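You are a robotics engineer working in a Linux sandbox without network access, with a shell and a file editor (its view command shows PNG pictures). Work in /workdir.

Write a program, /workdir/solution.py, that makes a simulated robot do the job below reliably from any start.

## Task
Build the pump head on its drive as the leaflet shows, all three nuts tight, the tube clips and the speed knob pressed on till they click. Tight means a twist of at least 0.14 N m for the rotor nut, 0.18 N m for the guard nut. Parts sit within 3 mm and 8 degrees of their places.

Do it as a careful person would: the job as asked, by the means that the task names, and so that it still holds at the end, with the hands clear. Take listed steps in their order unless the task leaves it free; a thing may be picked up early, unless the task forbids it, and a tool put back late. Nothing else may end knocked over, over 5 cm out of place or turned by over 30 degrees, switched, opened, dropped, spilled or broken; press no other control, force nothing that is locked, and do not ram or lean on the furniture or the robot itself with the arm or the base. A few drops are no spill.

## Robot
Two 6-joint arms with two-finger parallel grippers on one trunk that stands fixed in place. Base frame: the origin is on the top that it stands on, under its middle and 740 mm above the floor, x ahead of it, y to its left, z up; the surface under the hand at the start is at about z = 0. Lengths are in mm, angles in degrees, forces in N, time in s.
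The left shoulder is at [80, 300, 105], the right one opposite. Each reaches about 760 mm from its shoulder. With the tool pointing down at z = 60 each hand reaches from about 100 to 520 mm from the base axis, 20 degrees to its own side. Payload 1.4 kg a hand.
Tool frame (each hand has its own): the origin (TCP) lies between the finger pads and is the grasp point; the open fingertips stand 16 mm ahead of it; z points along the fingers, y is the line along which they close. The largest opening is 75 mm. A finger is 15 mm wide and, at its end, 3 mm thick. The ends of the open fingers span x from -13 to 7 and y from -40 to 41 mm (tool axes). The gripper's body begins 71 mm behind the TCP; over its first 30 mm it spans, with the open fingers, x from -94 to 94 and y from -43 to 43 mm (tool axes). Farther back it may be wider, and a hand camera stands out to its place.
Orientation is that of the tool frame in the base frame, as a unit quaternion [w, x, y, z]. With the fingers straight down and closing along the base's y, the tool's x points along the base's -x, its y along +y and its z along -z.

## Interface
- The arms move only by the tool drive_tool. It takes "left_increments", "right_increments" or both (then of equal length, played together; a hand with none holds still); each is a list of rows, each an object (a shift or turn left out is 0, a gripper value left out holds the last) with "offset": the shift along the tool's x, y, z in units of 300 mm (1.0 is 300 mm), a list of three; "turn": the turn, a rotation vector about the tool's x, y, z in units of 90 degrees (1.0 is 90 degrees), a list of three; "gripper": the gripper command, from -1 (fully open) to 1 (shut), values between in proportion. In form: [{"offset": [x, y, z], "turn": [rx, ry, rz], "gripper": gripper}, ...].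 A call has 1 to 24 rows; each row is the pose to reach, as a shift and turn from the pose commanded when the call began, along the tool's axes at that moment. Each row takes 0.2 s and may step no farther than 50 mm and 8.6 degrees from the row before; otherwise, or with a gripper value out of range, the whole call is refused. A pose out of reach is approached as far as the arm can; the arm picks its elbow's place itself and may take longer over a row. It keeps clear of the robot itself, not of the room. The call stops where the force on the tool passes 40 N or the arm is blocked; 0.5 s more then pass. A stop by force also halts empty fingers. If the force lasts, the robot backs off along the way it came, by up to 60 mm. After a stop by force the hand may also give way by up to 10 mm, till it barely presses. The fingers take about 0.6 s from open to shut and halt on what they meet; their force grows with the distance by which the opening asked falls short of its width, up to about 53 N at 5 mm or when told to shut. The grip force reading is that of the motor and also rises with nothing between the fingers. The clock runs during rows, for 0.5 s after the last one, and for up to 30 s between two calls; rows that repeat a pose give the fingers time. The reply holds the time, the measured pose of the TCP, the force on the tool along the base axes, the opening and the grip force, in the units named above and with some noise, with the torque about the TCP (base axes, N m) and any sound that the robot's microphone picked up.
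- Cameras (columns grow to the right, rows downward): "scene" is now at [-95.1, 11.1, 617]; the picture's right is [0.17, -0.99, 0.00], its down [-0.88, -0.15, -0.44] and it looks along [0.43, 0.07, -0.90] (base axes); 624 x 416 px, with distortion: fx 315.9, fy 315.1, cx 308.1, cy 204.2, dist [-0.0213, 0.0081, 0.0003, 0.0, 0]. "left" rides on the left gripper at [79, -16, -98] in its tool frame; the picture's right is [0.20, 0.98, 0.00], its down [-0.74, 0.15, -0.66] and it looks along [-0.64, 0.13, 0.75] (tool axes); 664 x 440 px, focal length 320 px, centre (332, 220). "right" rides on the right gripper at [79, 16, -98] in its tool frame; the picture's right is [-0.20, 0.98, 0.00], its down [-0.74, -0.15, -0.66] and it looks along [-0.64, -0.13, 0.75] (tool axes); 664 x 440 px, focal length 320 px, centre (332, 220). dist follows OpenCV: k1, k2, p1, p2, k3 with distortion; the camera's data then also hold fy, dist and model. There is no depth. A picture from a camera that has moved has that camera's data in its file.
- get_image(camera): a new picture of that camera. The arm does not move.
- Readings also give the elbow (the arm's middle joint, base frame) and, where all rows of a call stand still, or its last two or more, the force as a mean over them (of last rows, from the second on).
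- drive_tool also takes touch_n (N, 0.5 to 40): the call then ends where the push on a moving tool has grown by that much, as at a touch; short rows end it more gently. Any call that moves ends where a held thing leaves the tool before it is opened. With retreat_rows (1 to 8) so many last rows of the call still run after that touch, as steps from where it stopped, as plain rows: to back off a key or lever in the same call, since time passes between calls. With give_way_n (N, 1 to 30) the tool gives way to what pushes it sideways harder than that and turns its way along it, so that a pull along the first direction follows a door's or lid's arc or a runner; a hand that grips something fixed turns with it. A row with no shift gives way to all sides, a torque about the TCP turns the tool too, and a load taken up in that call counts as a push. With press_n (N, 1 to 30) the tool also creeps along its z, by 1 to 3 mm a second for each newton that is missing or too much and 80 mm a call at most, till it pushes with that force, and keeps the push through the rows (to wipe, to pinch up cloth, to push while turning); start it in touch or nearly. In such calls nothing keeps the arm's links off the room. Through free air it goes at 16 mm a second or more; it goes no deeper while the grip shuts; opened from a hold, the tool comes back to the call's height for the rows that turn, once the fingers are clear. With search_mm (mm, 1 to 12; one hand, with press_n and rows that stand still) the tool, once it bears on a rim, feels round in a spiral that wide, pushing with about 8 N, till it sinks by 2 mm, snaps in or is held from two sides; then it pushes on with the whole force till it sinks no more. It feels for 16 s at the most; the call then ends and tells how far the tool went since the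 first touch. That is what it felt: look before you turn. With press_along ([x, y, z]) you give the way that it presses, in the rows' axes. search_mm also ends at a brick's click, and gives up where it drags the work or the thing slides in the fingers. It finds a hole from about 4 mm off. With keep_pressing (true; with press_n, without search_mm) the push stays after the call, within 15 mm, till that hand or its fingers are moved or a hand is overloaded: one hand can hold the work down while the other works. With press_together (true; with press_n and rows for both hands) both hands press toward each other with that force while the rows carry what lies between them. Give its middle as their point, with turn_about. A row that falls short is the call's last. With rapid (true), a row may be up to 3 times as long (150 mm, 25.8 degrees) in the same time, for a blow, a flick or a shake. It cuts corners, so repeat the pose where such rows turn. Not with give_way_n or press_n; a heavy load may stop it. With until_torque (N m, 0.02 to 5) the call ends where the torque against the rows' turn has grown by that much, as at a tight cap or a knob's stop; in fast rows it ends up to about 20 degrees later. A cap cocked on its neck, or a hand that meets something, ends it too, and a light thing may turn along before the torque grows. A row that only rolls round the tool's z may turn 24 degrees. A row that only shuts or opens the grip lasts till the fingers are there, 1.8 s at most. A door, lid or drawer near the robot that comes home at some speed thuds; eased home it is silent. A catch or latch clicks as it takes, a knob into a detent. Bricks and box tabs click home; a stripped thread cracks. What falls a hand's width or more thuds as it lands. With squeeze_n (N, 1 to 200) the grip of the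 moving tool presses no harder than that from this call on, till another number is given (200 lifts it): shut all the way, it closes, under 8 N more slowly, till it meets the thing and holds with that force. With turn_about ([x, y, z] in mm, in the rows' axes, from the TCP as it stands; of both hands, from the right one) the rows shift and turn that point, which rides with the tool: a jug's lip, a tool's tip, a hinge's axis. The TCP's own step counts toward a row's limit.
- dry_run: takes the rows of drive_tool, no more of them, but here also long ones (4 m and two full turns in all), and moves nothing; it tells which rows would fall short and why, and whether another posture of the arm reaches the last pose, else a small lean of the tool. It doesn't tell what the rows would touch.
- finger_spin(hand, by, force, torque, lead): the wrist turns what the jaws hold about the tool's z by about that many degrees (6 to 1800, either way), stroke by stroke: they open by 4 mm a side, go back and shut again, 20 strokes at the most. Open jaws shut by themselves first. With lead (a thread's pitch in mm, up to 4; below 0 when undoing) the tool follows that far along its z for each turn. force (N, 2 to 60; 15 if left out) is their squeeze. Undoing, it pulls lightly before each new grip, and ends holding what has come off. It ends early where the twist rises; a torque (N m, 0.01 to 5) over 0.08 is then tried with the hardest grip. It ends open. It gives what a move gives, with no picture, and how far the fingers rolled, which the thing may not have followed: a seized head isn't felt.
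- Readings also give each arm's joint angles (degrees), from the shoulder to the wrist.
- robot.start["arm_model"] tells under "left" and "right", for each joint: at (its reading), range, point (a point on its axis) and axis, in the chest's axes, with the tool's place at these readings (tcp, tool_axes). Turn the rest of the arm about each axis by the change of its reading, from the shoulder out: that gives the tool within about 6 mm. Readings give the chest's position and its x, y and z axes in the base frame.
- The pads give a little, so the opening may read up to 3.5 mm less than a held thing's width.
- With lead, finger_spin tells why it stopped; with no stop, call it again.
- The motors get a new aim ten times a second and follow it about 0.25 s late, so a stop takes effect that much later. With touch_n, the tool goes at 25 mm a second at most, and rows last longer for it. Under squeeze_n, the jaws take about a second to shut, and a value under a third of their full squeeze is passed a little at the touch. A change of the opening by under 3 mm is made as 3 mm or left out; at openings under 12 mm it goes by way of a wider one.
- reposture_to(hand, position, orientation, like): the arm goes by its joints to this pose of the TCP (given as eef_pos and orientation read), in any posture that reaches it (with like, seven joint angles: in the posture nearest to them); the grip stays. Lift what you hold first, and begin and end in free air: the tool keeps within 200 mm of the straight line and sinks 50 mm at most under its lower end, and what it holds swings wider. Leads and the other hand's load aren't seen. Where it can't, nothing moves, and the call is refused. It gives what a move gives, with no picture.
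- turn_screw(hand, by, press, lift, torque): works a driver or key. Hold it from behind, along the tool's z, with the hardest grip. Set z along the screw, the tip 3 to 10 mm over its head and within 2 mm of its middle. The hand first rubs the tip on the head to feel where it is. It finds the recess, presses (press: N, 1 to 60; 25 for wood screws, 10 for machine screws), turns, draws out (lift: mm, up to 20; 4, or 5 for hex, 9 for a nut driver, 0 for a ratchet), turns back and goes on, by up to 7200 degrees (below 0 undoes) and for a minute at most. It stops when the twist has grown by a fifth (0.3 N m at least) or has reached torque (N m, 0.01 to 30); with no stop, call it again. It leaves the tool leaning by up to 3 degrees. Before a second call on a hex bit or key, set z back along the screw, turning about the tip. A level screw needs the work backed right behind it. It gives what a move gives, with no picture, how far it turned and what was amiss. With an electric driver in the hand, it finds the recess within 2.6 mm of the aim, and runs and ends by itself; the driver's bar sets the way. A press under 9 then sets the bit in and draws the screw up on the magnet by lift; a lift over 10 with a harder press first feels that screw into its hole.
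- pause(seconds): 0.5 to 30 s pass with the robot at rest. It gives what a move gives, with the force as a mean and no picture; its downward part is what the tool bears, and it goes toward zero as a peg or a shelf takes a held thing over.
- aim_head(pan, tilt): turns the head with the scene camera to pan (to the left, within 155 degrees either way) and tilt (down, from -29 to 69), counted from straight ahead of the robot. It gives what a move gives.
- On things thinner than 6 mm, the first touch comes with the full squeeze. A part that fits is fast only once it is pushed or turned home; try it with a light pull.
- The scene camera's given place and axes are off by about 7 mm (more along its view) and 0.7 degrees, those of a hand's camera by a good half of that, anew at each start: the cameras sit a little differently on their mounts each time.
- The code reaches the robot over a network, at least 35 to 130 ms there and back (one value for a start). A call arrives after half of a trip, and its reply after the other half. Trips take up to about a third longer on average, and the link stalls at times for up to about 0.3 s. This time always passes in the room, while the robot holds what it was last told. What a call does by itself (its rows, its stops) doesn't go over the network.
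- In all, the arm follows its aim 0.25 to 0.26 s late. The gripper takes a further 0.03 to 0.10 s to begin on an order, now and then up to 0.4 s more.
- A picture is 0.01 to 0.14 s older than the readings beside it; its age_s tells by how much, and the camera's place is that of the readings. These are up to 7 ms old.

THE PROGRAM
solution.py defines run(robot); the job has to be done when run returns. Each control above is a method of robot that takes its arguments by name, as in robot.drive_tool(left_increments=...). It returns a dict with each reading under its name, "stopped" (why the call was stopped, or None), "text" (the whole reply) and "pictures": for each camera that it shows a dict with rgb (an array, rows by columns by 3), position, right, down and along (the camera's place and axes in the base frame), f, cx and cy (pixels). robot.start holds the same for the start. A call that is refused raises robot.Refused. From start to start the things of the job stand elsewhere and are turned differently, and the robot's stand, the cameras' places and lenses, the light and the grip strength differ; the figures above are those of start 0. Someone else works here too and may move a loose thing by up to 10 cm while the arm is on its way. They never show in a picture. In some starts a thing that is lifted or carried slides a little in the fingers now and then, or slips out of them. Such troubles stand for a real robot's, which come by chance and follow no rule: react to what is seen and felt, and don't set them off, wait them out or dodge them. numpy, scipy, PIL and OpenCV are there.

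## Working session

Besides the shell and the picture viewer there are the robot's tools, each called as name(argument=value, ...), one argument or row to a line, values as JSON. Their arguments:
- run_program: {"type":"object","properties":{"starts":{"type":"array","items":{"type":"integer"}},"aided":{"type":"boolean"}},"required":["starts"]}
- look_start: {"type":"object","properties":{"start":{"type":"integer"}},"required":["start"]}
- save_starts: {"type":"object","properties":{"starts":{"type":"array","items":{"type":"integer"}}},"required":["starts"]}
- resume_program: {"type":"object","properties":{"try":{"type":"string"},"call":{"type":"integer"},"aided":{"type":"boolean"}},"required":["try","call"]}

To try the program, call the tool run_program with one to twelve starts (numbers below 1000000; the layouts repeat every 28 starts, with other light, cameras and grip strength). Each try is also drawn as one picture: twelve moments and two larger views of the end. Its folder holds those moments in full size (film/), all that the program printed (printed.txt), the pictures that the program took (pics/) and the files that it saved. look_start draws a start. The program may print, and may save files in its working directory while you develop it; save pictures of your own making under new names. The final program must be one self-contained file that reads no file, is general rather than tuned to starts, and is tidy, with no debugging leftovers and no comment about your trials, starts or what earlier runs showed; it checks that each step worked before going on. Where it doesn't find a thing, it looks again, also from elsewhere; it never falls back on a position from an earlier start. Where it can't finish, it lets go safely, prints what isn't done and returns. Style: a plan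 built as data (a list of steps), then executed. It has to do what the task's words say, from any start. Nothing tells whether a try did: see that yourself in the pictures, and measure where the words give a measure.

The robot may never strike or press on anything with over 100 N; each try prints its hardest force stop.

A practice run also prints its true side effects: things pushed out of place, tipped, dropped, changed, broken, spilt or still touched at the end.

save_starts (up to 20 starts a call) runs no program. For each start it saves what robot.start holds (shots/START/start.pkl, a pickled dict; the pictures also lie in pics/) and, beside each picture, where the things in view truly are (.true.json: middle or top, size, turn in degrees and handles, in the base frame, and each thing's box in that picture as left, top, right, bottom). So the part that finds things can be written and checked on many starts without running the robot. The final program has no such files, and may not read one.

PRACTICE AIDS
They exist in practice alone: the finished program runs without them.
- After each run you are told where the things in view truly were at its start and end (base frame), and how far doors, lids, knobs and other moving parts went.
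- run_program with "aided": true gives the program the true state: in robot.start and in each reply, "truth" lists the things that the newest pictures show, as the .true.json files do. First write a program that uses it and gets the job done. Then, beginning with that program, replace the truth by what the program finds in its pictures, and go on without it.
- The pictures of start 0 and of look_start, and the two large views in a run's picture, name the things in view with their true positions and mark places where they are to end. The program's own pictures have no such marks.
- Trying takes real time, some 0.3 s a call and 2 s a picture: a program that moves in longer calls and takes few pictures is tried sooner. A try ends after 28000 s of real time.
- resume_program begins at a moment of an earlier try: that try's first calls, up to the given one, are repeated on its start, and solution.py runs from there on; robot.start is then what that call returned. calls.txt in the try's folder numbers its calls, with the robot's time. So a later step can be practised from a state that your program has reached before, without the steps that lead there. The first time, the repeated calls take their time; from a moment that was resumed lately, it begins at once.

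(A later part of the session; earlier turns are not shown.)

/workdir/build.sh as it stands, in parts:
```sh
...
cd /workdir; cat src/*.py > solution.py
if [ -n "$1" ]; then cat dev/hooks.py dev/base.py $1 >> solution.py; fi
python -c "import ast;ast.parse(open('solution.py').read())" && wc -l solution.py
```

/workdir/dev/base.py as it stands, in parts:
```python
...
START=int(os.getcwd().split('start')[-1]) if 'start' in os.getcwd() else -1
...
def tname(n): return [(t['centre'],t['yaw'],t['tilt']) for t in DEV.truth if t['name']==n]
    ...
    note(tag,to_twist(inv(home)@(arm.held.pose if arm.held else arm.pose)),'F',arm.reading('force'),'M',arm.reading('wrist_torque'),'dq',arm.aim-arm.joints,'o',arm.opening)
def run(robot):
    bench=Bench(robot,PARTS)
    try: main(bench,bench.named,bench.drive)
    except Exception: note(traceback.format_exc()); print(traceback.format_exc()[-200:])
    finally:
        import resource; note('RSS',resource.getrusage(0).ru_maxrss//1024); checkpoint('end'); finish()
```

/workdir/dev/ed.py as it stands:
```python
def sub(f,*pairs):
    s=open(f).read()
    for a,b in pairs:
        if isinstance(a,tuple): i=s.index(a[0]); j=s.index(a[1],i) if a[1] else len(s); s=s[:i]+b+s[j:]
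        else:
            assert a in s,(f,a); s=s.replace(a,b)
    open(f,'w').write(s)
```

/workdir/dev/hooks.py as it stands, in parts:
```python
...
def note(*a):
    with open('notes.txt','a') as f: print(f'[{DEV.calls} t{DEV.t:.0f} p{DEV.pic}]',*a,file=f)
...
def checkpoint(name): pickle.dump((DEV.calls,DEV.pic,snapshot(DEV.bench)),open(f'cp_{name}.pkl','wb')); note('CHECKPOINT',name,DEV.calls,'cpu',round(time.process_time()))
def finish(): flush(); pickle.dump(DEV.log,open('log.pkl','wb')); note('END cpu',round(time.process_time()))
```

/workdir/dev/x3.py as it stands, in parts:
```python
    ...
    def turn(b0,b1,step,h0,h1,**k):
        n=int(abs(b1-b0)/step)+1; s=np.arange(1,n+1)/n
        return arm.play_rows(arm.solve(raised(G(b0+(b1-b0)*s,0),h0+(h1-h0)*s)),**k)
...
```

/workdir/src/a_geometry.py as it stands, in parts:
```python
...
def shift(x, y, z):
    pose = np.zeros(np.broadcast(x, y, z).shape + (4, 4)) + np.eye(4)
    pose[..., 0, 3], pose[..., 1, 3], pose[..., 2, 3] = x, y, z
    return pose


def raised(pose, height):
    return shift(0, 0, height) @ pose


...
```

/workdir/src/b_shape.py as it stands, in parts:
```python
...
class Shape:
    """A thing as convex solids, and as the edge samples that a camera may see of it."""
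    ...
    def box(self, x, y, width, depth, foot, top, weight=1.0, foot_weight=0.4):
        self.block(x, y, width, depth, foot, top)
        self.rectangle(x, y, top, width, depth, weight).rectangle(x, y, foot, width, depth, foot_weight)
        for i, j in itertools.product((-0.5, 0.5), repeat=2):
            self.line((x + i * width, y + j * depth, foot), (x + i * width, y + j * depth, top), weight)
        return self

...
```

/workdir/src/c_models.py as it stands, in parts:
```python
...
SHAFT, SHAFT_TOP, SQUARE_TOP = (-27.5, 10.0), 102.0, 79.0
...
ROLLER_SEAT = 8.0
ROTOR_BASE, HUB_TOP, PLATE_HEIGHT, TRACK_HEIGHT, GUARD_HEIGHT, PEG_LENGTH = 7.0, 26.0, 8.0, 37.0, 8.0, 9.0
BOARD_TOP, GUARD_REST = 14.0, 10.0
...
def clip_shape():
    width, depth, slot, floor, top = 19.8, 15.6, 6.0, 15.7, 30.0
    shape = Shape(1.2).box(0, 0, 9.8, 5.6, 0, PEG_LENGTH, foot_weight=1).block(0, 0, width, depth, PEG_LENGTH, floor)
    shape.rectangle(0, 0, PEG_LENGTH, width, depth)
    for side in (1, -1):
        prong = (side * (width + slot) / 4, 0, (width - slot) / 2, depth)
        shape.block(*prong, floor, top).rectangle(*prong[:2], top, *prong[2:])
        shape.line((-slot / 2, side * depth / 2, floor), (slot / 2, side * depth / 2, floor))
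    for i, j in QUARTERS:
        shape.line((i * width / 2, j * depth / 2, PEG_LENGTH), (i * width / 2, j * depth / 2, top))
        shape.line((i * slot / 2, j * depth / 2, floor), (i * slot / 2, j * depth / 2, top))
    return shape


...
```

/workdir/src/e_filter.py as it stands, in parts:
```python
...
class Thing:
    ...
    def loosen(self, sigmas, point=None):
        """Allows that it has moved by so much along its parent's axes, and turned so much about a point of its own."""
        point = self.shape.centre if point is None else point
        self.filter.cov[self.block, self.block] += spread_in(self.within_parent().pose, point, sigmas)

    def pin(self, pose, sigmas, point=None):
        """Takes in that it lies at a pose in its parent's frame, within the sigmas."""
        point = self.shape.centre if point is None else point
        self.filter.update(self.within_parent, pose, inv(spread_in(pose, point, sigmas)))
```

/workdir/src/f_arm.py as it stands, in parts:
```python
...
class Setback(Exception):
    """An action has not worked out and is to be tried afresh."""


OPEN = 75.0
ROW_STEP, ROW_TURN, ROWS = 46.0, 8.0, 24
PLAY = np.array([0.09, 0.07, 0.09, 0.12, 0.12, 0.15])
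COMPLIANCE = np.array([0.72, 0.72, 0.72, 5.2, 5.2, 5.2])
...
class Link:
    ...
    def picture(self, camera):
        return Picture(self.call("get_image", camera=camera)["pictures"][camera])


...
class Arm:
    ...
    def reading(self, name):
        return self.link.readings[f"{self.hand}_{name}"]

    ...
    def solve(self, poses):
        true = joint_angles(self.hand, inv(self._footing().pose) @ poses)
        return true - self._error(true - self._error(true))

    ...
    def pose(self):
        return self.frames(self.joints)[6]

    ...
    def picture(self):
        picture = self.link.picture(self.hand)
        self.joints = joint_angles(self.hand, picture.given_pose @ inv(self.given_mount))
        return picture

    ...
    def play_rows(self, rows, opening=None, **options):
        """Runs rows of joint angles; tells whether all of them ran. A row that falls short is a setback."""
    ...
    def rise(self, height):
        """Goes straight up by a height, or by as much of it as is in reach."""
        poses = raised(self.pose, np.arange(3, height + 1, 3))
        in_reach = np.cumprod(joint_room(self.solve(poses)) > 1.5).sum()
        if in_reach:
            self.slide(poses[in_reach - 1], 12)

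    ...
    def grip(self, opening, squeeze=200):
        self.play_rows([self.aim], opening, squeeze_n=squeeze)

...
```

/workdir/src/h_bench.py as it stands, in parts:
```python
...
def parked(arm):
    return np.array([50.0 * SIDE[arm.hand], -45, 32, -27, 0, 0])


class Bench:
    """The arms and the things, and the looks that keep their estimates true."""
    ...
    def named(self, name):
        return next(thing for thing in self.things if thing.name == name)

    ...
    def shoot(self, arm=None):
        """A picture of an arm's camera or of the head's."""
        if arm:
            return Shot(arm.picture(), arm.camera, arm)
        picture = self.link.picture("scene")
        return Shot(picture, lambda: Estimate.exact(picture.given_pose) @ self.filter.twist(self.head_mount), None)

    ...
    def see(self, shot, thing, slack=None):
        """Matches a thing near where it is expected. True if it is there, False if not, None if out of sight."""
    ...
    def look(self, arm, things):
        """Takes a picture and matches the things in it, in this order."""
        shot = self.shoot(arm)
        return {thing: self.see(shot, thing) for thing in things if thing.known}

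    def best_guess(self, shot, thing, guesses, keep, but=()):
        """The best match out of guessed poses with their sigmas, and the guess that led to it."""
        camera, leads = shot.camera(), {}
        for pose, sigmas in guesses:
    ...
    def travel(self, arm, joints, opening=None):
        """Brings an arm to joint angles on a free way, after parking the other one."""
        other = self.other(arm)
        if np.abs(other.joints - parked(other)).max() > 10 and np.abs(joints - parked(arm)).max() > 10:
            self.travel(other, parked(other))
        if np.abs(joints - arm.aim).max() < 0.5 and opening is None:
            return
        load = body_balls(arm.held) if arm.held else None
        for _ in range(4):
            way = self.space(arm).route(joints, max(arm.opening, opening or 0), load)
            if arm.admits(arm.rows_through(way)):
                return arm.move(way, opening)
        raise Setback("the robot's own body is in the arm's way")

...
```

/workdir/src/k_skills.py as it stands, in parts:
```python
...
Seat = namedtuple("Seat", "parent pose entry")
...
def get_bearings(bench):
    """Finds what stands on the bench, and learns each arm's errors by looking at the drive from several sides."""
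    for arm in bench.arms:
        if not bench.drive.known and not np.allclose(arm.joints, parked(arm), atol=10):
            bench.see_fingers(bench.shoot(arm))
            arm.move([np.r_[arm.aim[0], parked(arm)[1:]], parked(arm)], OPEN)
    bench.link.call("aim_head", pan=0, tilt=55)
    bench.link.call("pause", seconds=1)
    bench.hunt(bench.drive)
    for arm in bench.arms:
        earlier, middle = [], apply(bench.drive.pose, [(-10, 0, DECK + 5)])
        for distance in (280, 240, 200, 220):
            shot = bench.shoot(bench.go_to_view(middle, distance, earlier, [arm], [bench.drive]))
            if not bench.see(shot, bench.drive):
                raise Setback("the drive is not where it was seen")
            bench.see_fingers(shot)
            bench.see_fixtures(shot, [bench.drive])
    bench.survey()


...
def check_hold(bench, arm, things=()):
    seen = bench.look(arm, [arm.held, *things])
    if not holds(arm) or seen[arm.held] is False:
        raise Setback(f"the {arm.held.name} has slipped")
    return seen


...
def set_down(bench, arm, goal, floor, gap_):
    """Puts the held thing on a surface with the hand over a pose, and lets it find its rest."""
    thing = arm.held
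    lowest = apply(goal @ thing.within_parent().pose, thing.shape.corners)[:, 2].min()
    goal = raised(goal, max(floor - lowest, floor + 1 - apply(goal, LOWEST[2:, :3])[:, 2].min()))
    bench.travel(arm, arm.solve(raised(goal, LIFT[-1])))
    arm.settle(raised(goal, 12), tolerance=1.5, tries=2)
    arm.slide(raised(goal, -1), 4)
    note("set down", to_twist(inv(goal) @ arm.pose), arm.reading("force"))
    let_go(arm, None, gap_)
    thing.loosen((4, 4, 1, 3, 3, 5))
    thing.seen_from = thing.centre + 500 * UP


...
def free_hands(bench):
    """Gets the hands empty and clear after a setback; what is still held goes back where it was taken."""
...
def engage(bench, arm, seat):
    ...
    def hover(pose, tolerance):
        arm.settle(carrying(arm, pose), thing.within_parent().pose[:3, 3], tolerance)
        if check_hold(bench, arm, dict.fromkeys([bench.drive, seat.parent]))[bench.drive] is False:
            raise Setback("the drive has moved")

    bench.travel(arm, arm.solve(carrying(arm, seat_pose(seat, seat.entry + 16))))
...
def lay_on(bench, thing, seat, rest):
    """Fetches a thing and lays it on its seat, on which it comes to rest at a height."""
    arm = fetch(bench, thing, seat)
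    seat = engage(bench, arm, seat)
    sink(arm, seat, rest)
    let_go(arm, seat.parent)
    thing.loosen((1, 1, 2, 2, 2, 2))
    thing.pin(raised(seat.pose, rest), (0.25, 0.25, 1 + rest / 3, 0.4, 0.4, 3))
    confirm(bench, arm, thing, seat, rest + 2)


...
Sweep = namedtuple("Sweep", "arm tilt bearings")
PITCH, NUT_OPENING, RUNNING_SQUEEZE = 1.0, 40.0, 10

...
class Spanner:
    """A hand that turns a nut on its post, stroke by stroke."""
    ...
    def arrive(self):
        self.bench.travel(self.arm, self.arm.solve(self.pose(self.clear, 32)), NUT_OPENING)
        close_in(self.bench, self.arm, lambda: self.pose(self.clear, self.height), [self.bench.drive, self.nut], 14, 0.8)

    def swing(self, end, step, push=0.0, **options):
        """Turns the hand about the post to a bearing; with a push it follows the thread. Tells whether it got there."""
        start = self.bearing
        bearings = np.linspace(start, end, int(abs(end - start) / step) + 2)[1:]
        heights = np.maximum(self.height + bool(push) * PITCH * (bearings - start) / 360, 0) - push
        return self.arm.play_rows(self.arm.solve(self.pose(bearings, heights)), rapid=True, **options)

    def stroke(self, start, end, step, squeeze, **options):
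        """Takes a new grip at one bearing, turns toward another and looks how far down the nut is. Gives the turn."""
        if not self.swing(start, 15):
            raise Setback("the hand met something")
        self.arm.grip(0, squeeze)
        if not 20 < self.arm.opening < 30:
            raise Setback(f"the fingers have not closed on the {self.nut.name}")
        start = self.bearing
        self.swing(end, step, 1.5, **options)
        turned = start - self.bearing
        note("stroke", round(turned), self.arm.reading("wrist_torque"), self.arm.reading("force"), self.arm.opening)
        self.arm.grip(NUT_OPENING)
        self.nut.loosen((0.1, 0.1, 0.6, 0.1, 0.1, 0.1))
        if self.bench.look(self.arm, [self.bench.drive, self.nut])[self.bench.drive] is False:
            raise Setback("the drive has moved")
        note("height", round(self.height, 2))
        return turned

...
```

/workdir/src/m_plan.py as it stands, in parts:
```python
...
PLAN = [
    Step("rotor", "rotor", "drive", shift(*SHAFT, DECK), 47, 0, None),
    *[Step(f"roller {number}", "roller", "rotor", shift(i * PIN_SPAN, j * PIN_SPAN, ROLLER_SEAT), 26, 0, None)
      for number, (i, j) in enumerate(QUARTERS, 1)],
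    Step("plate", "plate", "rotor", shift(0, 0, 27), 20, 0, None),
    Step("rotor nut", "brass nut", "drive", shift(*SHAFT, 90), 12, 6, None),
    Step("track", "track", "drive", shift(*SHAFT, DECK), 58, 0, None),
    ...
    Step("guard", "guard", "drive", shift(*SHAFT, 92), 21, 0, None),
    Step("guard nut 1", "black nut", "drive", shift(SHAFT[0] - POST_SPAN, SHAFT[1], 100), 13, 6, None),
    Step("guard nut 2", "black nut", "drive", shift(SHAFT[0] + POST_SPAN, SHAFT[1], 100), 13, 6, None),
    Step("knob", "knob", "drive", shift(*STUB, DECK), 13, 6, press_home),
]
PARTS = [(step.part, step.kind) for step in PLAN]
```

View /workdir/dev/v.png

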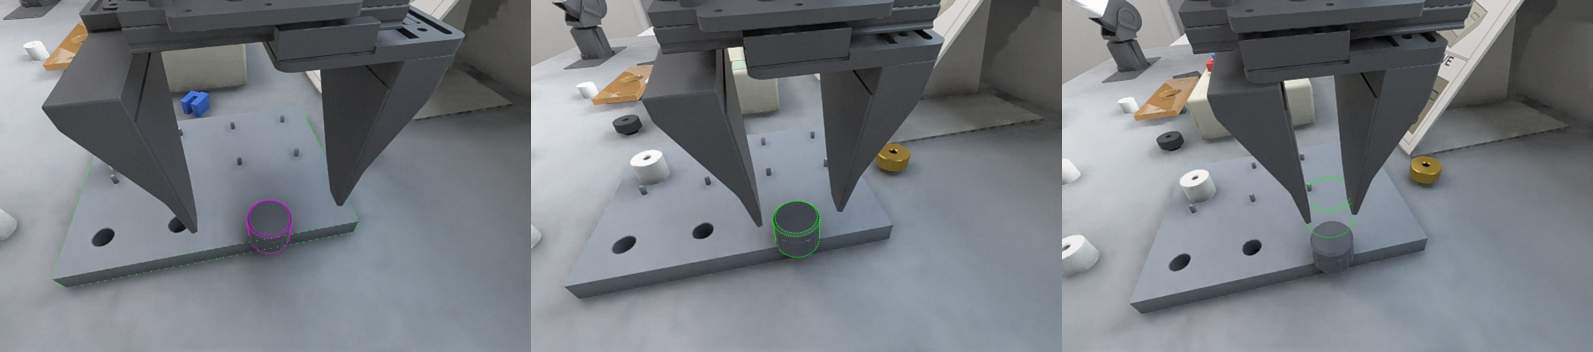

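```bash
cd /workdir; cat src/e_filter.py | sed -n 60,150p; sed -n 1,20p src/a_geometry.py
```

```text
        slope[:, block] = np.eye(6)
        return Estimate(from_twist(self.mean[block]), slope)

    def spread(self, estimate):
        return estimate.slope @ self.cov @ estimate.slope.T

    def update(self, relation, pose, information, pull=np.zeros(6)):
        """Takes in that relation() was measured to be this pose."""
        before = self.mean.copy()
        for _ in range(3):
            estimate = relation()
            shared = self.cov @ estimate.slope.T
            gain = shared @ inv(np.eye(6) + information @ estimate.slope @ shared)
            miss = to_twist(inv(estimate.pose) @ pose) + estimate.slope @ (self.mean - before)
            self.mean = before + gain @ (information @ miss + pull)
        self.cov -= gain @ information @ shared.T
        self.cov = (self.cov + self.cov.T) / 2

    def take_match(self, relation, match, centre, doubt=1.0):
        """Takes in a match, allowing for the errors that all of its edge samples share."""
        view = Rotation.align_vectors(unit(apply(match.pose, centre)), UP)[0].as_matrix()
        carry = adjoint(inv(match.pose) @ frame(view, apply(match.pose, centre)))
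        damping = inv(np.eye(6) + match.information @ carry @ MATCH_FLOOR @ carry.T * doubt ** 2)
        self.update(relation, match.pose, damping @ match.information, damping @ match.pull)


class Thing:
    """A thing on the bench, in a hand or on another thing, which is then its parent."""

    def __init__(self, filter_, name, kind):
        self.filter, self.name, self.kind, self.shape = filter_, name, kind, kind.shape
        self.block = filter_.add(np.zeros(6))
        self.parent, self.anchor = None, None
        self.seen_close, self.seen_from, self.shunned = False, None, []

    def within_parent(self):
        return Estimate.exact(self.anchor) @ self.filter.twist(self.block)

    def locate(self):
        return self.parent.locate() @ self.within_parent() if self.parent else self.within_parent()

    @property
    def small(self):
        return self.shape.radius < 25

    @property
    def known(self):
        return self.anchor is not None and getattr(self.parent, "known", True)

    @property
    def pose(self):
        return self.locate().pose

    @property
    def centre(self):
        return apply(self.pose, self.shape.centre)

    def put(self, pose, sigmas, parent=None):
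        """Starts afresh from a pose in the parent's frame."""
        self.parent, self.anchor = parent, pose
        self.filter.renew(self.block, spread_in(pose, self.shape.centre, sigmas))

    def forget(self):
        self.parent, self.anchor, self.seen_close, self.shunned = None, None, False, []

    def hand_to(self, parent):
        estimate = parent.locate().inverse() @ self.locate() if parent else self.locate()
        self.filter.rebase(self.block, estimate)
        self.parent, self.anchor = parent, estimate.pose

    def relabel(self, turn):
        """Takes a like turn of the thing for its pose."""
        estimate = self.within_parent() @ Estimate.exact(turn)
        self.filter.rebase(self.block, estimate)
        self.anchor = estimate.pose

    def loosen(self, sigmas, point=None):
        """Allows that it has moved by so much along its parent's axes, and turned so much about a point of its own."""
        point = self.shape.centre if point is None else point
        self.filter.cov[self.block, self.block] += spread_in(self.within_parent().pose, point, sigmas)

    def pin(self, pose, sigmas, point=None):
        """Takes in that it lies at a pose in its parent's frame, within the sigmas."""
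        point = self.shape.centre if point is None else point
        self.filter.update(self.within_parent, pose, inv(spread_in(pose, point, sigmas)))
"""Builds the dosing pump's head on its drive.

The head camera surveys the bench, the hand cameras fit models of the parts to their edges, and a Kalman filter
learns from these fits how far the arms' readings lie from the truth. Lengths are in mm, angles in degrees.
"""
import itertools
import re
from collections import namedtuple
from functools import lru_cache

import cv2
import numpy as np
from scipy.sparse.csgraph import dijkstra
from scipy.spatial import ConvexHull
from scipy.spatial.transform import Rotation

# ---------------------------------------------------------------- geometry

norm = np.linalg.norm
inv = np.linalg.inv
```

```bash
cd /workdir; python - <<'E'
import sys; sys.path.insert(0,'dev')
from ed import sub
sub('src/c_models.py',('''    width, depth, slot, floor, top = 19.8, 15.6, 6.0, 15.7, 30.0
    shape = Shape(1.2).box(0, 0, 9.8, 5.6, 0, PEG_LENGTH, foot_weight=1)''','''    width, depth, slot, floor, top = 19.5, 15.3, 6.2, 15.6, 29.6
    shape = Shape(1.2).box(0, 0, 9.6, 5.4, 0.2, PEG_LENGTH, foot_weight=1)'''),("37.0, 8.0, 9.0","37.0, 8.0, 9.2"))
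sub('src/f_arm.py',('''    """An action has not worked out and is to be tried afresh."""
''','''    """An action has not worked out and is to be tried afresh."""


class DriveMoved(Setback):
    """The drive is not where it was."""
'''))
sub('src/h_bench.py',('''        shot = self.shoot(arm)
        return {thing: self.see(shot, thing) for thing in things if thing.known}
''','''        shot = self.shoot(arm)
        seen = {thing: self.see(shot, thing) for thing in things if thing.known}
        if seen.get(self.drive) is False:
            raise DriveMoved("the drive has moved")
        return seen
'''),('''        if np.abs(joints - arm.aim).max() < 0.5 and opening is None:
            return
''','''        if opening is not None and opening < arm.opening - 5:
            arm.grip(opening)
        if np.abs(joints - arm.aim).max() < 0.5 and opening is None:
            return
'''))
sub('src/k_skills.py',
('''        if check_hold(bench, arm, dict.fromkeys([bench.drive, seat.parent]))[bench.drive] is False:
            raise Setback("the drive has moved")
''','''        check_hold(bench, arm, dict.fromkeys([bench.drive, seat.parent]))
'''),
('''        raise Setback(f"the {arm.held.name} has slipped")
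    return seen
''','''        raise Setback(f"the {arm.held.name} has slipped")
'''),
('raise Setback("the drive is not where it was seen")','raise DriveMoved("the drive is not where it was seen")'),
('''        thing = arm.held
        if thing and arm.opening > 3:
''','''        thing = arm.held
        if thing:
            arm.grip(0, thing.kind.squeeze)
        if thing and arm.opening > 3:
'''),
('''    thing.pin(raised(seat.pose, rest), (0.25, 0.25, 1 + rest / 3, 0.4, 0.4, 3))
''','''    thing.pin(raised(seat.pose, rest), (0.25, 0.25, 1 + rest / 3, 0.4, 0.4, 3))
'''),
('PITCH, NUT_OPENING, RUNNING_SQUEEZE = 1.0, 40.0, 10','PITCH, NUT_OPENING = 1.0, 40.0\nLIGHT_GRIP, FIRM_GRIP, HARDEST_GRIP = 10, 25, 200\nTIGHT_READING = 0.42'),
(('    def stroke(self',None),'''    def take_grip(self, bearing, squeeze):
        if not self.swing(bearing, 15):
            raise Setback("the hand met something")
        self.arm.grip(0, squeeze)
        if not 20 < self.arm.opening < 30:
            raise Setback(f"the fingers have not closed on the {self.nut.name}")

    def release(self):
        """Lets go, and looks how far down the nut is."""
        self.arm.grip(NUT_OPENING)
        self.nut.loosen((0.1, 0.1, 0.6, 0.1, 0.1, 0.1))
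        if self.bench.look(self.arm, [self.bench.drive, self.nut])[self.nut] is False:
            raise Setback(f"the {self.nut.name} is not where it was")
        note("height", round(self.height, 2))

    def stroke(self, start, end, squeeze):
        """Turns the nut from one bearing toward another, and gives the turn."""
        self.take_grip(start, squeeze)
        start = self.bearing
        self.swing(end, 15, 1.5, until_torque=0.25)
        turned = start - self.bearing
        note("stroke", round(turned), self.arm.reading("wrist_torque"), self.arm.reading("force"), self.arm.opening)
        self.release()
        return turned

    def run_down(self):
        """Spins the nut till it is near its seat. If it doesn't follow the thread, it is backed off and gripped harder."""
        stroke_lead = PITCH * (self.first - self.last) / 360
        for squeeze in (LIGHT_GRIP, FIRM_GRIP, FIRM_GRIP):
            lowest, idle = self.height, 0
            while idle < 1.5 * PITCH / stroke_lead + 1:
                if self.height < stroke_lead + 0.3:
                    return
                self.stroke(self.first, self.last, squeeze)
                lowest, idle = (self.height, 0) if self.height < lowest - 0.5 * PITCH else (lowest, idle + 1)
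            if self.height < 2:
                return
            self.stroke(self.last, self.first, FIRM_GRIP)
        raise Setback(f"the {self.nut.name} does not follow its thread")

    def creep(self):
        """Turns on in small steps while the nut resists. Tells whether the twist has shown it to be tight."""
        start = self.bearing
        for bearing in np.arange(start - 2, max(start - 40, self.last - 3), -2):
            self.arm.play_rows(self.arm.solve(self.pose(np.full(3, bearing), self.height)))
            twist = self.arm.reading("wrist_torque")[2]
            note("creep", round(start - bearing), round(start - self.bearing, 1), twist)
            if twist >= TIGHT_READING:
                return True
        return False

    def tighten(self):
        """Turns the nut slowly with the hardest grip till it is tight."""
        for _ in range(int(1200 / (self.first - self.last)) + 3):
            self.take_grip(self.first, HARDEST_GRIP)
            tight = False
            while not tight and self.bearing > self.last + 4 and not self.swing(self.last, 6, 1.5, until_torque=0.15):
                tight = self.creep()
            self.release()
            if tight:
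                return
        raise Setback(f"the {self.nut.name} has not come tight")

    def leave(self):
        self.swing(self.clear, 15)
        self.arm.rise(30)


def screw_down(bench, nut, seat):
    """Runs a nut down its thread and tightens it."""
    spanner = Spanner(bench, nut, seat)
    spanner.arrive()
    spanner.run_down()
    spanner.tighten()
    spanner.leave()
    if spanner.height > 1.5:
        raise Setback(f"the {nut.name} is tight before it has reached its seat")
'''))
sub('src/m_plan.py',("shift(*SHAFT, 90), 12, 6, None","shift(*SHAFT, 90), 12, 6, screw_down"),("100), 13, 6, None","100), 13, 6, screw_down"),("DECK), 13, 6, press_home","DECK), 13, 2, press_home"),
("PARTS = [(step.part, step.kind) for step in PLAN]\n",'''PARTS = [(step.part, step.kind) for step in PLAN]
ATTEMPTS = 7


def do_step(bench, step):
    thing, seat = bench.named(step.part), Seat(bench.named(step.parent), step.pose, step.entry)
    if thing.parent is not seat.parent:
        bench.link.sounds.clear()
        lay_on(bench, thing, seat, step.rest)
    if step.finish:
        step.finish(bench, thing, seat)


def persist(bench, step):
    """Does a step. After a setback it frees the hands and, if need be, gets its bearings afresh."""
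    lost = not bench.drive.known
    for attempt in range(ATTEMPTS):
        try:
            if attempt:
                free_hands(bench)
            if lost:
                get_bearings(bench)
                lost = False
            do_step(bench, step)
            return True
        except Setback as setback:
            print(f"{step.part}: {setback}")
            note("SETBACK", setback)
            lost = lost or isinstance(setback, DriveMoved) or attempt == 2
    return False


def withdraw(bench):
    """Lets go of everything and parks the arms."""
    for _ in range(3):
        try:
            free_hands(bench)
            for arm in bench.arms:
                bench.travel(arm, parked(arm), OPEN)
            return
        except Setback as setback:
            print(f"withdrawing: {setback}")


def run(robot):
    bench, left = Bench(robot, PARTS), list(PLAN)
    while left and persist(bench, left[0]):
        print(f"{left.pop(0).part}: done")
        checkpoint(str(len(left)))
    withdraw(bench)
    print("Not done: " + ", ".join(step.part for step in left) if left else "The pump head is built.")
'''))
sub('dev/base.py',('def run(robot):','real_run=run\ndef run(robot):'),('''    bench=Bench(robot,PARTS)
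    try: main(bench,bench.named,bench.drive)''','''    try:
        if START in SPECIAL: bench=Bench(robot,PARTS); main(bench,bench.named,bench.drive)
        else: real_run(robot)'''))
E
cat > dev/x5.py <<'E'
SPECIAL=(93,116)
def do(bench,n):
    s=[s for s in PLAN if s.part==n][0]; persist(bench,s._replace(finish=None)); return bench.named(n),Seat(bench.named(s.parent),s.pose,s.entry)
def steps(sp,db,n,stop=9):
    arm=sp.arm; b=b0=sp.bearing; h=sp.height; out=[]
    for i in range(n):
        b-=db
        if not sp.last-3<b<sp.first+3: break
        arm.play_rows(arm.solve(sp.pose(np.array([b,b,b]),h))); m=arm.reading('wrist_torque')[2]; out.append(f'{b0-sp.bearing:.0f}:{m:.2f}')
        if m>=stop: break
    note('STEPS',db,' '.join(out),arm.opening); return m>=stop
def xscrew(bench,n,tn):
    nut,seat=do(bench,n); sp=Spanner(bench,nut,seat); arm=sp.arm; sp.arrive(); sp.run_down()
    for k in range(8):
        sp.take_grip(sp.first-20,200); done=steps(sp,4,60,.42); b=sp.bearing; sp.release(); note('T',tname(tn))
        if done: break
    b+=45*((sp.first+sp.last)/2-b)//45*0
    b=b+45*round(((sp.first+sp.last)/2-b)/45)
    sp.take_grip(b,200); arm.picture(); note('T',tname(tn)); steps(sp,-2,18); arm.picture(); note('T',tname(tn)); steps(sp,2,22,.45); arm.picture(); note('T',tname(tn))
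    steps(sp,1.5,14); sp.release(); note('T',tname(tn)); sp.tighten(); note('T',tname(tn)); sp.leave()
def main(bench,by,d):
    if START==116: do(bench,'rotor'); do(bench,'plate'); xscrew(bench,'rotor nut','rotor nut')
    else: do(bench,'track'); do(bench,'guard'); xscrew(bench,'guard nut 1','guard nut')
E
./build.sh dev/x5.py
```

```text
2524 solution.py
```

run_program(
  starts=[93,116,113,114,120,121],
  aided=true,
)

```text
start 93: the program ran to its end; ended at 637 s after 493 calls; force stops 0; side effects: none; picture: runs/014_start93/film.png
truly, at the start (base frame, mm): pump drive middle [365.0, 73.0, 57.0], turned -90.0 degrees; pump rotor middle [151.0, 154.0, 17.0], turned 96.0 degrees; rotor plate middle [365.0, 480.0, 4.0], turned 105.0 degrees; tube track middle [487.0, 438.0, 19.0], turned -112.0 degrees; rotor guard middle [198.0, 6.0, 14.0], turned -93.0 degrees; roller middle [276.0, -102.0, 9.0], turned 95.0 degrees; roller middle [378.0, -272.0, 9.0], turned 99.0 degrees; roller middle [439.0, -191.0, 23.0], turned 31.0 degrees; roller middle [191.0, -132.0, 9.0], turned 123.0 degrees; rotor nut middle [473.0, -3.0, 8.0], turned -21.0 degrees; guard nut middle [239.0, -163.0, 8.0], turned 159.0 degrees; guard nut middle [257.0, -255.0, 8.0], turned -74.0 degrees; blue tube clip middle [407.0, -72.0, 8.0], turned 118.0 degrees; red tube clip middle [323.0, -287.0, 8.0], turned 85.0 degrees; speed knob middle [502.0, -164.0, 10.0], turned -164.0 degrees; collection tube middle [385.0, -365.0, 42.0], turned -90.0 degrees
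truly, at the end (base frame, mm): pump drive middle [365.0, 73.0, 57.0], turned -90.0 degrees; pump rotor middle [151.0, 154.0, 17.0], turned 96.0 degrees; tube track middle [384.0, 100.0, 74.0], turned -91.0 degrees; rotor guard middle [375.0, 100.0, 96.0], turned -90.0 degrees; roller middle [276.0, -102.0, 9.0], turned 95.0 degrees; roller middle [378.0, -272.0, 9.0], turned 99.0 degrees; roller middle [439.0, -191.0, 23.0], turned 31.0 degrees; roller middle [191.0, -132.0, 9.0], turned 123.0 degrees; rotor nut middle [473.0, -3.0, 8.0], turned -21.0 degrees; guard nut middle [239.0, -163.0, 8.0], turned 159.0 degrees; guard nut middle [375.0, 164.0, 108.0], turned -142.0 degrees; blue tube clip middle [407.0, -72.0, 8.0], turned 118.0 degrees; red tube clip middle [323.0, -287.0, 8.0], turned 85.0 degrees; speed knob middle [502.0, -164.0, 10.0], turned -164.0 degrees; collection tube middle [309.0, -365.0, 42.0], turned -90.0 degrees; pump leaflet middle [609.0, 87.0, 133.0], turned -92.0 degrees
track: the fingers came down on something near the track
guard nut 1: there is no room for the arm where it is to go
guard nut 1: there is no room for the arm where it is to go

start 116: the program ran to its end; ended at 418 s after 296 calls; force stops 0; side effects: none; picture: runs/014_start116/film.png
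truly, at the start (base frame, mm): pump drive middle [379.0, 76.0, 57.0], turned -87.0 degrees; pump rotor middle [344.0, 299.0, 17.0], turned 100.0 degrees; rotor plate middle [245.0, 269.0, 4.0], turned 103.0 degrees; tube track middle [398.0, 439.0, 19.0], turned 115.0 degrees; rotor guard middle [237.0, 87.0, 14.0], turned -92.0 degrees; roller middle [170.0, 7.0, 9.0], turned 165.0 degrees; roller middle [444.0, -76.0, 9.0], turned 132.0 degrees; roller middle [279.0, -72.0, 9.0], turned 12.0 degrees; roller middle [330.0, -139.0, 23.0], turned -42.0 degrees; rotor nut middle [504.0, -221.0, 8.0], turned 48.0 degrees; guard nut middle [217.0, -54.0, 8.0], turned 108.0 degrees; guard nut middle [351.0, -74.0, 8.0], turned 59.0 degrees; blue tube clip middle [169.0, -240.0, 8.0], turned -147.0 degrees; red tube clip middle [482.0, -289.0, 8.0], turned -63.0 degrees; speed knob middle [292.0, -309.0, 10.0], turned -108.0 degrees; collection tube middle [385.0, -365.0, 42.0], turned -90.0 degrees
truly, at the end (base frame, mm): pump drive middle [379.0, 76.0, 57.0], turned -87.0 degrees; pump rotor middle [387.0, 103.0, 72.0], turned -178.0 degrees; rotor plate middle [387.0, 103.0, 86.0], turned -178.0 degrees; tube track middle [398.0, 439.0, 19.0], turned 115.0 degrees; rotor guard middle [237.0, 87.0, 14.0], turned -92.0 degrees; roller middle [170.0, 7.0, 9.0], turned 165.0 degrees; roller middle [444.0, -76.0, 9.0], turned 132.0 degrees; roller middle [279.0, -72.0, 9.0], turned 12.0 degrees; roller middle [330.0, -139.0, 23.0], turned -42.0 degrees; rotor nut middle [388.0, 104.0, 99.0], turned 160.0 degrees; guard nut middle [217.0, -54.0, 8.0], turned 108.0 degrees; guard nut middle [351.0, -74.0, 8.0], turned 59.0 degrees; blue tube clip middle [169.0,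 -240.0, 8.0], turned -147.0 degrees; red tube clip middle [482.0, -289.0, 8.0], turned -63.0 degrees; speed knob middle [292.0, -309.0, 10.0], turned -108.0 degrees; collection tube middle [309.0, -365.0, 42.0], turned -90.0 degrees

start 113: the program ran to its end; ended at 232 s after 161 calls; force stops 0; side effects: ph roller2 is still touched; picture: runs/014_start113/film.png
truly, at the start (base frame, mm): pump drive middle [405.0, 67.0, 57.0], turned -90.0 degrees; pump rotor middle [347.0, 257.0, 17.0], turned -100.0 degrees; rotor plate middle [298.0, 383.0, 4.0], turned -97.0 degrees; tube track middle [486.0, 383.0, 19.0], turned 9.0 degrees; rotor guard middle [251.0, 102.0, 14.0], turned -85.0 degrees; roller middle [180.0, -122.0, 9.0], turned 126.0 degrees; roller middle [375.0, -306.0, 9.0], turned 164.0 degrees; roller middle [217.0, -13.0, 9.0], turned -92.0 degrees; roller middle [173.0, 23.0, 9.0], turned 55.0 degrees; rotor nut middle [159.0, -51.0, 8.0], turned -133.0 degrees; guard nut middle [258.0, -242.0, 8.0], turned -130.0 degrees; guard nut middle [265.0, -304.0, 8.0], turned 88.0 degrees; blue tube clip middle [456.0, -84.0, 8.0], turned 156.0 degrees; red tube clip middle [206.0, -296.0, 8.0], turned 54.0 degrees; speed knob middle [452.0, -211.0, 24.0], turned 91.0 degrees; collection tube middle [385.0, -365.0, 42.0], turned -90.0 degrees
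truly, at the end (base frame, mm): pump drive middle [405.0, 67.0, 57.0], turned -90.0 degrees; pump rotor middle [415.0, 94.0, 72.0], turned -90.0 degrees; rotor plate middle [298.0, 383.0, 4.0], turned -97.0 degrees; tube track middle [486.0, 383.0, 19.0], turned 9.0 degrees; rotor guard middle [251.0, 102.0, 14.0], turned -85.0 degrees; roller middle [180.0, -122.0, 9.0], turned 126.0 degrees; roller middle [435.0, 77.0, 112.0], turned -17.0 degrees; roller middle [217.0, -13.0, 9.0], turned -92.0 degrees; roller middle [173.0, 23.0, 9.0], turned 55.0 degrees; rotor nut middle [159.0, -51.0, 8.0], turned -133.0 degrees; guard nut middle [258.0, -242.0, 8.0], turned -130.0 degrees; blue tube clip middle [456.0, -84.0, 8.0], turned 156.0 degrees; pump leaflet middle [599.0, 92.0, 133.0], turned -89.0 degrees; guard rest middle [251.0, 102.0, 5.0], turned -85.0 degrees; peg board middle [385.0, -175.0, 11.0], turned -90.0 degrees; red connector middle [183.0, 749.0, 7.0], turned -6.0 degrees
rotor: the rotor has moved
rotor: the rotor is nowhere to be seen
rotor: done
  r = _umath_linalg.det(a, signature=signature)
    raise LinAlgError("SVD did not converge")
numpy.linalg.LinAlgError: SVD did not converge

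start 114: the program ran to its end; ended at 1084 s after 762 calls; force stops 0; side effects: none; picture: runs/014_start114/film.png
truly, at the start (base frame, mm): pump drive middle [347.0, 50.0, 57.0], turned -90.0 degrees; pump rotor middle [413.0, 227.0, 17.0], turned 19.0 degrees; rotor plate middle [240.0, 225.0, 4.0], turned 23.0 degrees; tube track middle [329.0, 441.0, 19.0], turned -113.0 degrees; rotor guard middle [202.0, 80.0, 14.0], turned -97.0 degrees; roller middle [463.0, 26.0, 9.0], turned 15.0 degrees; roller middle [499.0, -166.0, 9.0], turned -75.0 degrees; roller middle [272.0, -237.0, 9.0], turned 167.0 degrees; roller middle [545.0, -210.0, 9.0], turned 18.0 degrees; rotor nut middle [414.0, -269.0, 8.0], turned 113.0 degrees; guard nut middle [274.0, -286.0, 8.0], turned 106.0 degrees; guard nut middle [220.0, -213.0, 8.0], turned -120.0 degrees; blue tube clip middle [163.0, -35.0, 8.0], turned 105.0 degrees; red tube clip middle [341.0, -306.0, 8.0], turned 33.0 degrees; speed knob middle [199.0, -83.0, 10.0], turned 131.0 degrees; collection tube middle [385.0, -365.0, 42.0], turned -90.0 degrees
truly, at the end (base frame, mm): pump drive middle [348.0, 50.0, 57.0], turned -90.0 degrees; pump rotor middle [358.0, 78.0, 72.0], turned 86.0 degrees; rotor plate middle [357.0, 78.0, 86.0], turned -5.0 degrees; tube track middle [328.0, 277.0, 19.0], turned -66.0 degrees; rotor guard middle [202.0, 80.0, 14.0], turned -97.0 degrees; roller middle [374.0, 58.0, 72.0], turned -36.0 degrees; roller middle [339.0, 61.0, 72.0], turned -22.0 degrees; roller middle [341.0, 97.0, 72.0], turned -77.0 degrees; roller middle [377.0, 94.0, 72.0], turned -19.0 degrees; rotor nut middle [358.0, 78.0, 99.0], turned -113.0 degrees; guard nut middle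 [274.0, -286.0, 8.0], turned 106.0 degrees; guard nut middle [220.0, -213.0, 8.0], turned -120.0 degrees; blue tube clip middle [163.0, -35.0, 8.0], turned 105.0 degrees; red tube clip middle [341.0, -306.0, 8.0], turned 33.0 degrees; speed knob middle [199.0, -83.0, 10.0], turned 131.0 degrees; collection tube middle [309.0, -365.0, 42.0], turned -90.0 degrees
rotor: done
roller 1: done
roller 2: done
roller 3: the roller 3 has moved
roller 3: done
roller 4: done
plate: done
rotor nut: done
track: the fingers have not closed on the track
track: the fingers have not closed on the track
track: the fingers have not closed on the track
track: the fingers came down on something near the track
track: the fingers have not closed on the track
track: the fingers came down on something near the track
track: the arm met something on its way
Not done: track, blue clip, red clip, guard, guard nut 1, guard nut 2, knob

start 120: the program ran to its end; ended at 561 s after 349 calls; force stops 0; side effects: none; picture: runs/014_start120/film.png
truly, at the start (base frame, mm): pump drive middle [365.0, 115.0, 57.0], turned -88.0 degrees; pump rotor middle [180.0, 243.0, 17.0], turned 27.0 degrees; rotor plate middle [247.0, 358.0, 4.0], turned 50.0 degrees; tube track middle [404.0, 330.0, 19.0], turned -168.0 degrees; rotor guard middle [215.0, 113.0, 14.0], turned -83.0 degrees; roller middle [243.0, -96.0, 9.0], turned 83.0 degrees; roller middle [353.0, -289.0, 9.0], turned -180.0 degrees; roller middle [534.0, -157.0, 9.0], turned 72.0 degrees; roller middle [492.0, -229.0, 9.0], turned -40.0 degrees; rotor nut middle [183.0, -20.0, 8.0], turned 159.0 degrees; guard nut middle [366.0, -70.0, 8.0], turned -173.0 degrees; guard nut middle [189.0, -145.0, 8.0],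 turned -51.0 degrees; blue tube clip middle [270.0, -41.0, 8.0], turned -1.0 degrees; red tube clip middle [191.0, -78.0, 8.0], turned -77.0 degrees; speed knob middle [474.0, 39.0, 10.0], turned 177.0 degrees; collection tube middle [385.0, -365.0, 42.0], turned -90.0 degrees
truly, at the end (base frame, mm): pump drive middle [365.0, 115.0, 57.0], turned -88.0 degrees; pump rotor middle [374.0, 143.0, 72.0], turned 3.0 degrees; rotor plate middle [247.0, 358.0, 4.0], turned 50.0 degrees; tube track middle [404.0, 330.0, 19.0], turned -168.0 degrees; rotor guard middle [215.0, 113.0, 14.0], turned -83.0 degrees; roller middle [243.0, -96.0, 9.0], turned 83.0 degrees; roller middle [353.0, -292.0, 9.0], turned -175.0 degrees; roller middle [534.0, -157.0, 9.0], turned 72.0 degrees; roller middle [358.0, 124.0, 72.0], turned 6.0 degrees; rotor nut middle [183.0, -20.0, 8.0], turned 159.0 degrees; guard nut middle [189.0, -145.0, 8.0], turned -51.0 degrees; blue tube clip middle [270.0, -41.0, 8.0], turned -1.0 degrees; red tube clip middle [191.0, -78.0, 8.0], turned -77.0 degrees; speed knob middle [474.0, 39.0, 10.0], turned 177.0 degrees; collection tube middle [347.0, -365.0, 42.0], turned -90.0 degrees; collection tube middle [309.0, -365.0, 42.0], turned -90.0 degrees
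rotor: done
roller 1: done
roller 2: the roller 2 did not go onto its seat
roller 2: the roller 2 did not go onto its seat
  r = _umath_linalg.det(a, signature=signature)
    raise LinAlgError("SVD did not converge")
numpy.linalg.LinAlgError: SVD did not converge

start 121: the program ran to its end; ended at 1273 s after 759 calls; force stops 0; side effects: ph roller3 is still touched; picture: runs/014_start121/film.png
truly, at the start (base frame, mm): pump drive middle [365.0, 73.0, 57.0], turned -90.0 degrees; pump rotor middle [151.0, 154.0, 17.0], turned 96.0 degrees; rotor plate middle [365.0, 480.0, 4.0], turned 105.0 degrees; tube track middle [487.0, 438.0, 19.0], turned -112.0 degrees; rotor guard middle [198.0, 6.0, 14.0], turned -93.0 degrees; roller middle [276.0, -102.0, 9.0], turned 95.0 degrees; roller middle [378.0, -272.0, 9.0], turned 99.0 degrees; roller middle [439.0, -191.0, 23.0], turned 31.0 degrees; roller middle [191.0, -132.0, 9.0], turned 123.0 degrees; rotor nut middle [473.0, -3.0, 8.0], turned -21.0 degrees; guard nut middle [239.0, -163.0, 8.0], turned 159.0 degrees; guard nut middle [257.0, -255.0, 8.0], turned -74.0 degrees; blue tube clip middle [407.0, -72.0, 8.0], turned 118.0 degrees; red tube clip middle [323.0, -287.0, 8.0], turned 85.0 degrees; speed knob middle [502.0, -164.0, 10.0], turned -164.0 degrees; collection tube middle [385.0, -365.0, 42.0], turned -90.0 degrees
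truly, at the end (base frame, mm): pump drive middle [365.0, 73.0, 57.0], turned -90.0 degrees; pump rotor middle [375.0, 100.0, 72.0], turned 95.0 degrees; rotor plate middle [365.0, 480.0, 4.0], turned 105.0 degrees; tube track middle [487.0, 438.0, 19.0], turned -112.0 degrees; rotor guard middle [198.0, 6.0, 14.0], turned -93.0 degrees; roller middle [276.0, -102.0, 9.0], turned 95.0 degrees; roller middle [359.0, 81.0, 72.0], turned -153.0 degrees; roller middle [356.0, 117.0, 109.0], turned -33.0 degrees; roller middle [191.0, -132.0, 9.0], turned 123.0 degrees; rotor nut middle [473.0, -3.0, 8.0], turned -21.0 degrees; speed knob middle [553.0, -220.0, 10.0], turned -163.0 degrees; guard rest middle [198.0, 6.0, 5.0], turned -93.0 degrees; pump leaflet middle [609.0, 87.0, 133.0], turned -92.0 degrees; peg board middle [385.0, -175.0, 11.0], turned -90.0 degrees
rotor: done
roller 1: done
roller 2: the roller 2 can't reach its seat with this grasp
roller 2: the roller 2 is stuck on the way to its seat
roller 2: the roller 2 is stuck on the way to its seat
roller 2: the roller 2 did not go onto its seat
  r = _umath_linalg.det(a, signature=signature)
    raise LinAlgError("SVD did not converge")
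numpy.linalg.LinAlgError: SVD did not converge
```

```bash
cd /workdir/runs; for s in 93 116; do grep 'STEPS\|\] T \|REPLY\|sweep\|creep\|SETB' 014_start$s/notes.txt | sed 's/(\[239.0, -163.0, 8.0\], 159.0, 0), //' | cut -c1-520 | awk '/creep/{printf "%s/%s/%s ",$5,$6,$7;next}{print}'; echo; done; grep 'REPLY\|sweep\|creep\|height' 014_start114/notes.txt | cut -c1-120| awk '/creep/{printf "%s/%s/%s ",$5,$6,$7;next}/height/{printf "h%s ",$5;next}{print}'
```

```text
[49 t72 p14] SETBACK the fingers came down on something near the track
[167 t216 p38] SETBACK there is no room for the arm where it is to go
[189 t243 p41] SETBACK there is no room for the arm where it is to go
[223 t284 p47] sweep left 10 70.0 -120.0 -10.0
[323 t438 p57] STEPS 4 5:0.05 8:0.05 12:0.06 16:0.05 20:0.03 24:0.03 28:0.02 32:0.06 36:0.06 40:0.03 44:0.02 48:0.05 52:0.02 56:0.01 60:0.04 64:0.04 68:0.04 72:0.05 76:0.03 80:0.01 84:0.03 88:0.03 92:0.04 96:0.04 100:0.04 104:0.04 108:0.06 112:0.05 116:0.01 120:0.05 124:0.05 128:0.04 132:0.05 136:0.07 140:-0.01 144:0.03 148:0.01 152:-0.02 155:0.02 160:0.03 164:0.09 168:0.03 172:0.03 24.0
[325 t439 p58] T [([375.0, 164.0, 109.0], -99.0, 0)]
[370 t494 p58] STEPS 4 4:0.04 8:0.01 12:0.02 16:0.07 20:0.02 24:0.04 28:0.01 32:0.05 36:-0.03 40:0.07 44:0.05 48:0.05 52:0.04 56:0.07 60:0.04 64:0.06 68:0.03 72:0.05 76:-0.01 80:0.00 84:0.03 88:0.05 92:0.07 96:0.05 100:0.05 104:-0.01 108:0.03 112:0.02 116:0.02 120:-0.01 124:0.02 127:0.08 131:0.05 136:0.04 140:0.02 144:0.05 148:0.08 152:0.05 156:0.07 160:0.01 164:0.03 168:0.04 172:0.07 24.0
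[372 t496 p59] T [([375.0, 164.0, 108.0], 81.0, 0)]
[416 t550 p59] STEPS 4 4:0.03 8:0.05 12:0.03 16:0.04 20:0.04 24:0.07 28:0.03 32:0.02 36:0.06 40:0.05 44:0.05 48:-0.02 52:0.01 56:0.07 60:0.01 64:0.03 68:0.05 72:0.03 76:0.04 80:0.04 84:0.03 88:0.05 92:0.05 96:0.04 100:0.02 104:0.03 108:0.05 112:0.02 116:0.04 120:0.03 124:0.05 128:0.01 132:0.07 136:0.06 140:0.08 144:0.06 147:0.09 151:0.12 155:0.09 159:0.07 163:0.13 167:0.14 24.0
[418 t551 p60] T [([375.0, 164.0, 108.0], -94.0, 0)]
[428 t565 p60] STEPS 4 3:0.13 7:0.21 10:0.26 15:0.22 18:0.31 22:0.33 26:0.37 29:0.43 25.7
[430 t566 p61] T [([375.0, 164.0, 108.0], -123.0, 0)]
[433 t568 p62] T [([375.0, 164.0, 108.0], -123.0, 0)]
[451 t590 p62] STEPS -2 -0:-0.09 -2:-0.19 -4:-0.12 -6:-0.04 -9:-0.02 -11:0.05 -13:0.02 -14:-0.08 -15:-0.23 -17:-0.24 -19:-0.31 -21:-0.29 -23:-0.25 -25:-0.21 -27:-0.20 -29:-0.25 -31:-0.21 -33:-0.23 24.0
[452 t590 p63] T [([375.0, 164.0, 108.0], -105.0, 0)]
[466 t607 p63] STEPS 2 1:0.19 3:0.18 4:0.27 6:0.28 8:0.30 10:0.31 12:0.30 14:0.37 15:0.40 17:0.36 19:0.36 21:0.40 23:0.42 25:0.46 24.2
[467 t607 p64] T [([375.0, 164.0, 108.0], -128.0, 0)]
[481 t623 p64] STEPS 1.5 0:0.23 0:0.31 1:0.43 3:0.48 4:0.53 5:0.54 7:0.58 8:0.58 10:0.59 11:0.64 12:0.65 14:0.63 15:0.71 16:0.66 24.5
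[483 t624 p65] T [([375.0, 164.0, 108.0], -142.0, 0)]
[486 t629 p65] REPLY drive_tool {'stopped': 'stopped in row 3 (left hand): the torque grew by the amount asked; the commanded pose is now the measured one', 'stopped in row 3 (left hand)': 'the torque grew by the amount asked; the commanded pose is now the measured one'}
2/0.2/0.18 4/0.5/0.36 6/1.7/0.49 [491 t634 p66] T [([375.0, 164.0, 108.0], -142.0, 0)]

[159 t218 p37] sweep left 0 80.0 -140.0 80.0
[225 t340 p48] STEPS 4 4:-0.07 8:-0.08 11:0.22 13:0.45 24.0
[227 t341 p49] T [([388.0, 104.0, 99.0], 160.0, 0)]
[230 t344 p50] T [([388.0, 104.0, 99.0], 160.0, 0)]
[248 t365 p50] STEPS -2 -1:-0.16 -2:-0.17 -3:-0.23 -5:-0.26 -8:-0.26 -10:-0.19 -12:-0.20 -14:-0.17 -16:-0.12 -18:-0.14 -20:-0.10 -22:-0.07 -25:-0.10 -27:-0.04 -29:-0.05 -31:-0.02 -33:-0.04 -35:-0.05 24.0
[249 t365 p51] T [([388.0, 104.0, 99.0], -166.0, 0)]
[269 t389 p51] STEPS 2 1:0.05 4:0.02 6:0.06 7:0.02 9:0.04 11:0.07 13:0.07 15:0.12 17:0.15 19:0.20 21:0.19 22:0.17 24:0.18 26:0.22 28:0.21 30:0.20 32:0.23 34:0.26 36:0.33 36:0.53 24.0
[270 t389 p52] T [([388.0, 104.0, 99.0], 160.0, 0)]
[284 t405 p52] STEPS 1.5 -0:0.32 0:0.47 0:0.52 1:0.70 2:0.78 3:0.81 5:0.78 7:0.71 9:0.78 10:0.65 12:0.58 14:0.57 15:0.52 18:0.45 25.4
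[286 t406 p53] T [([388.0, 104.0, 99.0], 160.0, 0)]
[289 t411 p53] REPLY drive_tool {'stopped': 'stopped in row 2 (left hand): the torque grew by the amount asked; the commanded pose is now the measured one', 'stopped in row 2 (left hand)': 'the torque grew by the amount asked; the commanded pose is now the measured one'}
2/0.4/0.08 4/0.5/0.37 6/1.8/0.53 [294 t416 p54] T [([388.0, 104.0, 99.0], 160.0, 0)]

[514 t760 p101] sweep left 10 60.0 -130.0 -40.0
h5.44 h4.82 h4.36 h3.81 h3.35 h2.86 h2.37 h1.87 h1.35 h0.87 h0.37 [581 t886 p113] REPLY drive_tool {'stopped': 'stopped in row 24 (left hand): the torque grew by the amount asked; the co
2/0.4/0.02 4/1.5/0.19 6/3.3/0.21 8/5.2/0.18 10/7.2/0.2 12/9.0/0.21 14/11.0/0.25 16/12.9/0.23 18/14.3/0.35 20/15.6/0.56 h0.07 [756 t1076 p142] REPLY drive_tool {'stopped': 'stopped in row 6 (left hand): the held thing left the tool; the commanded
```

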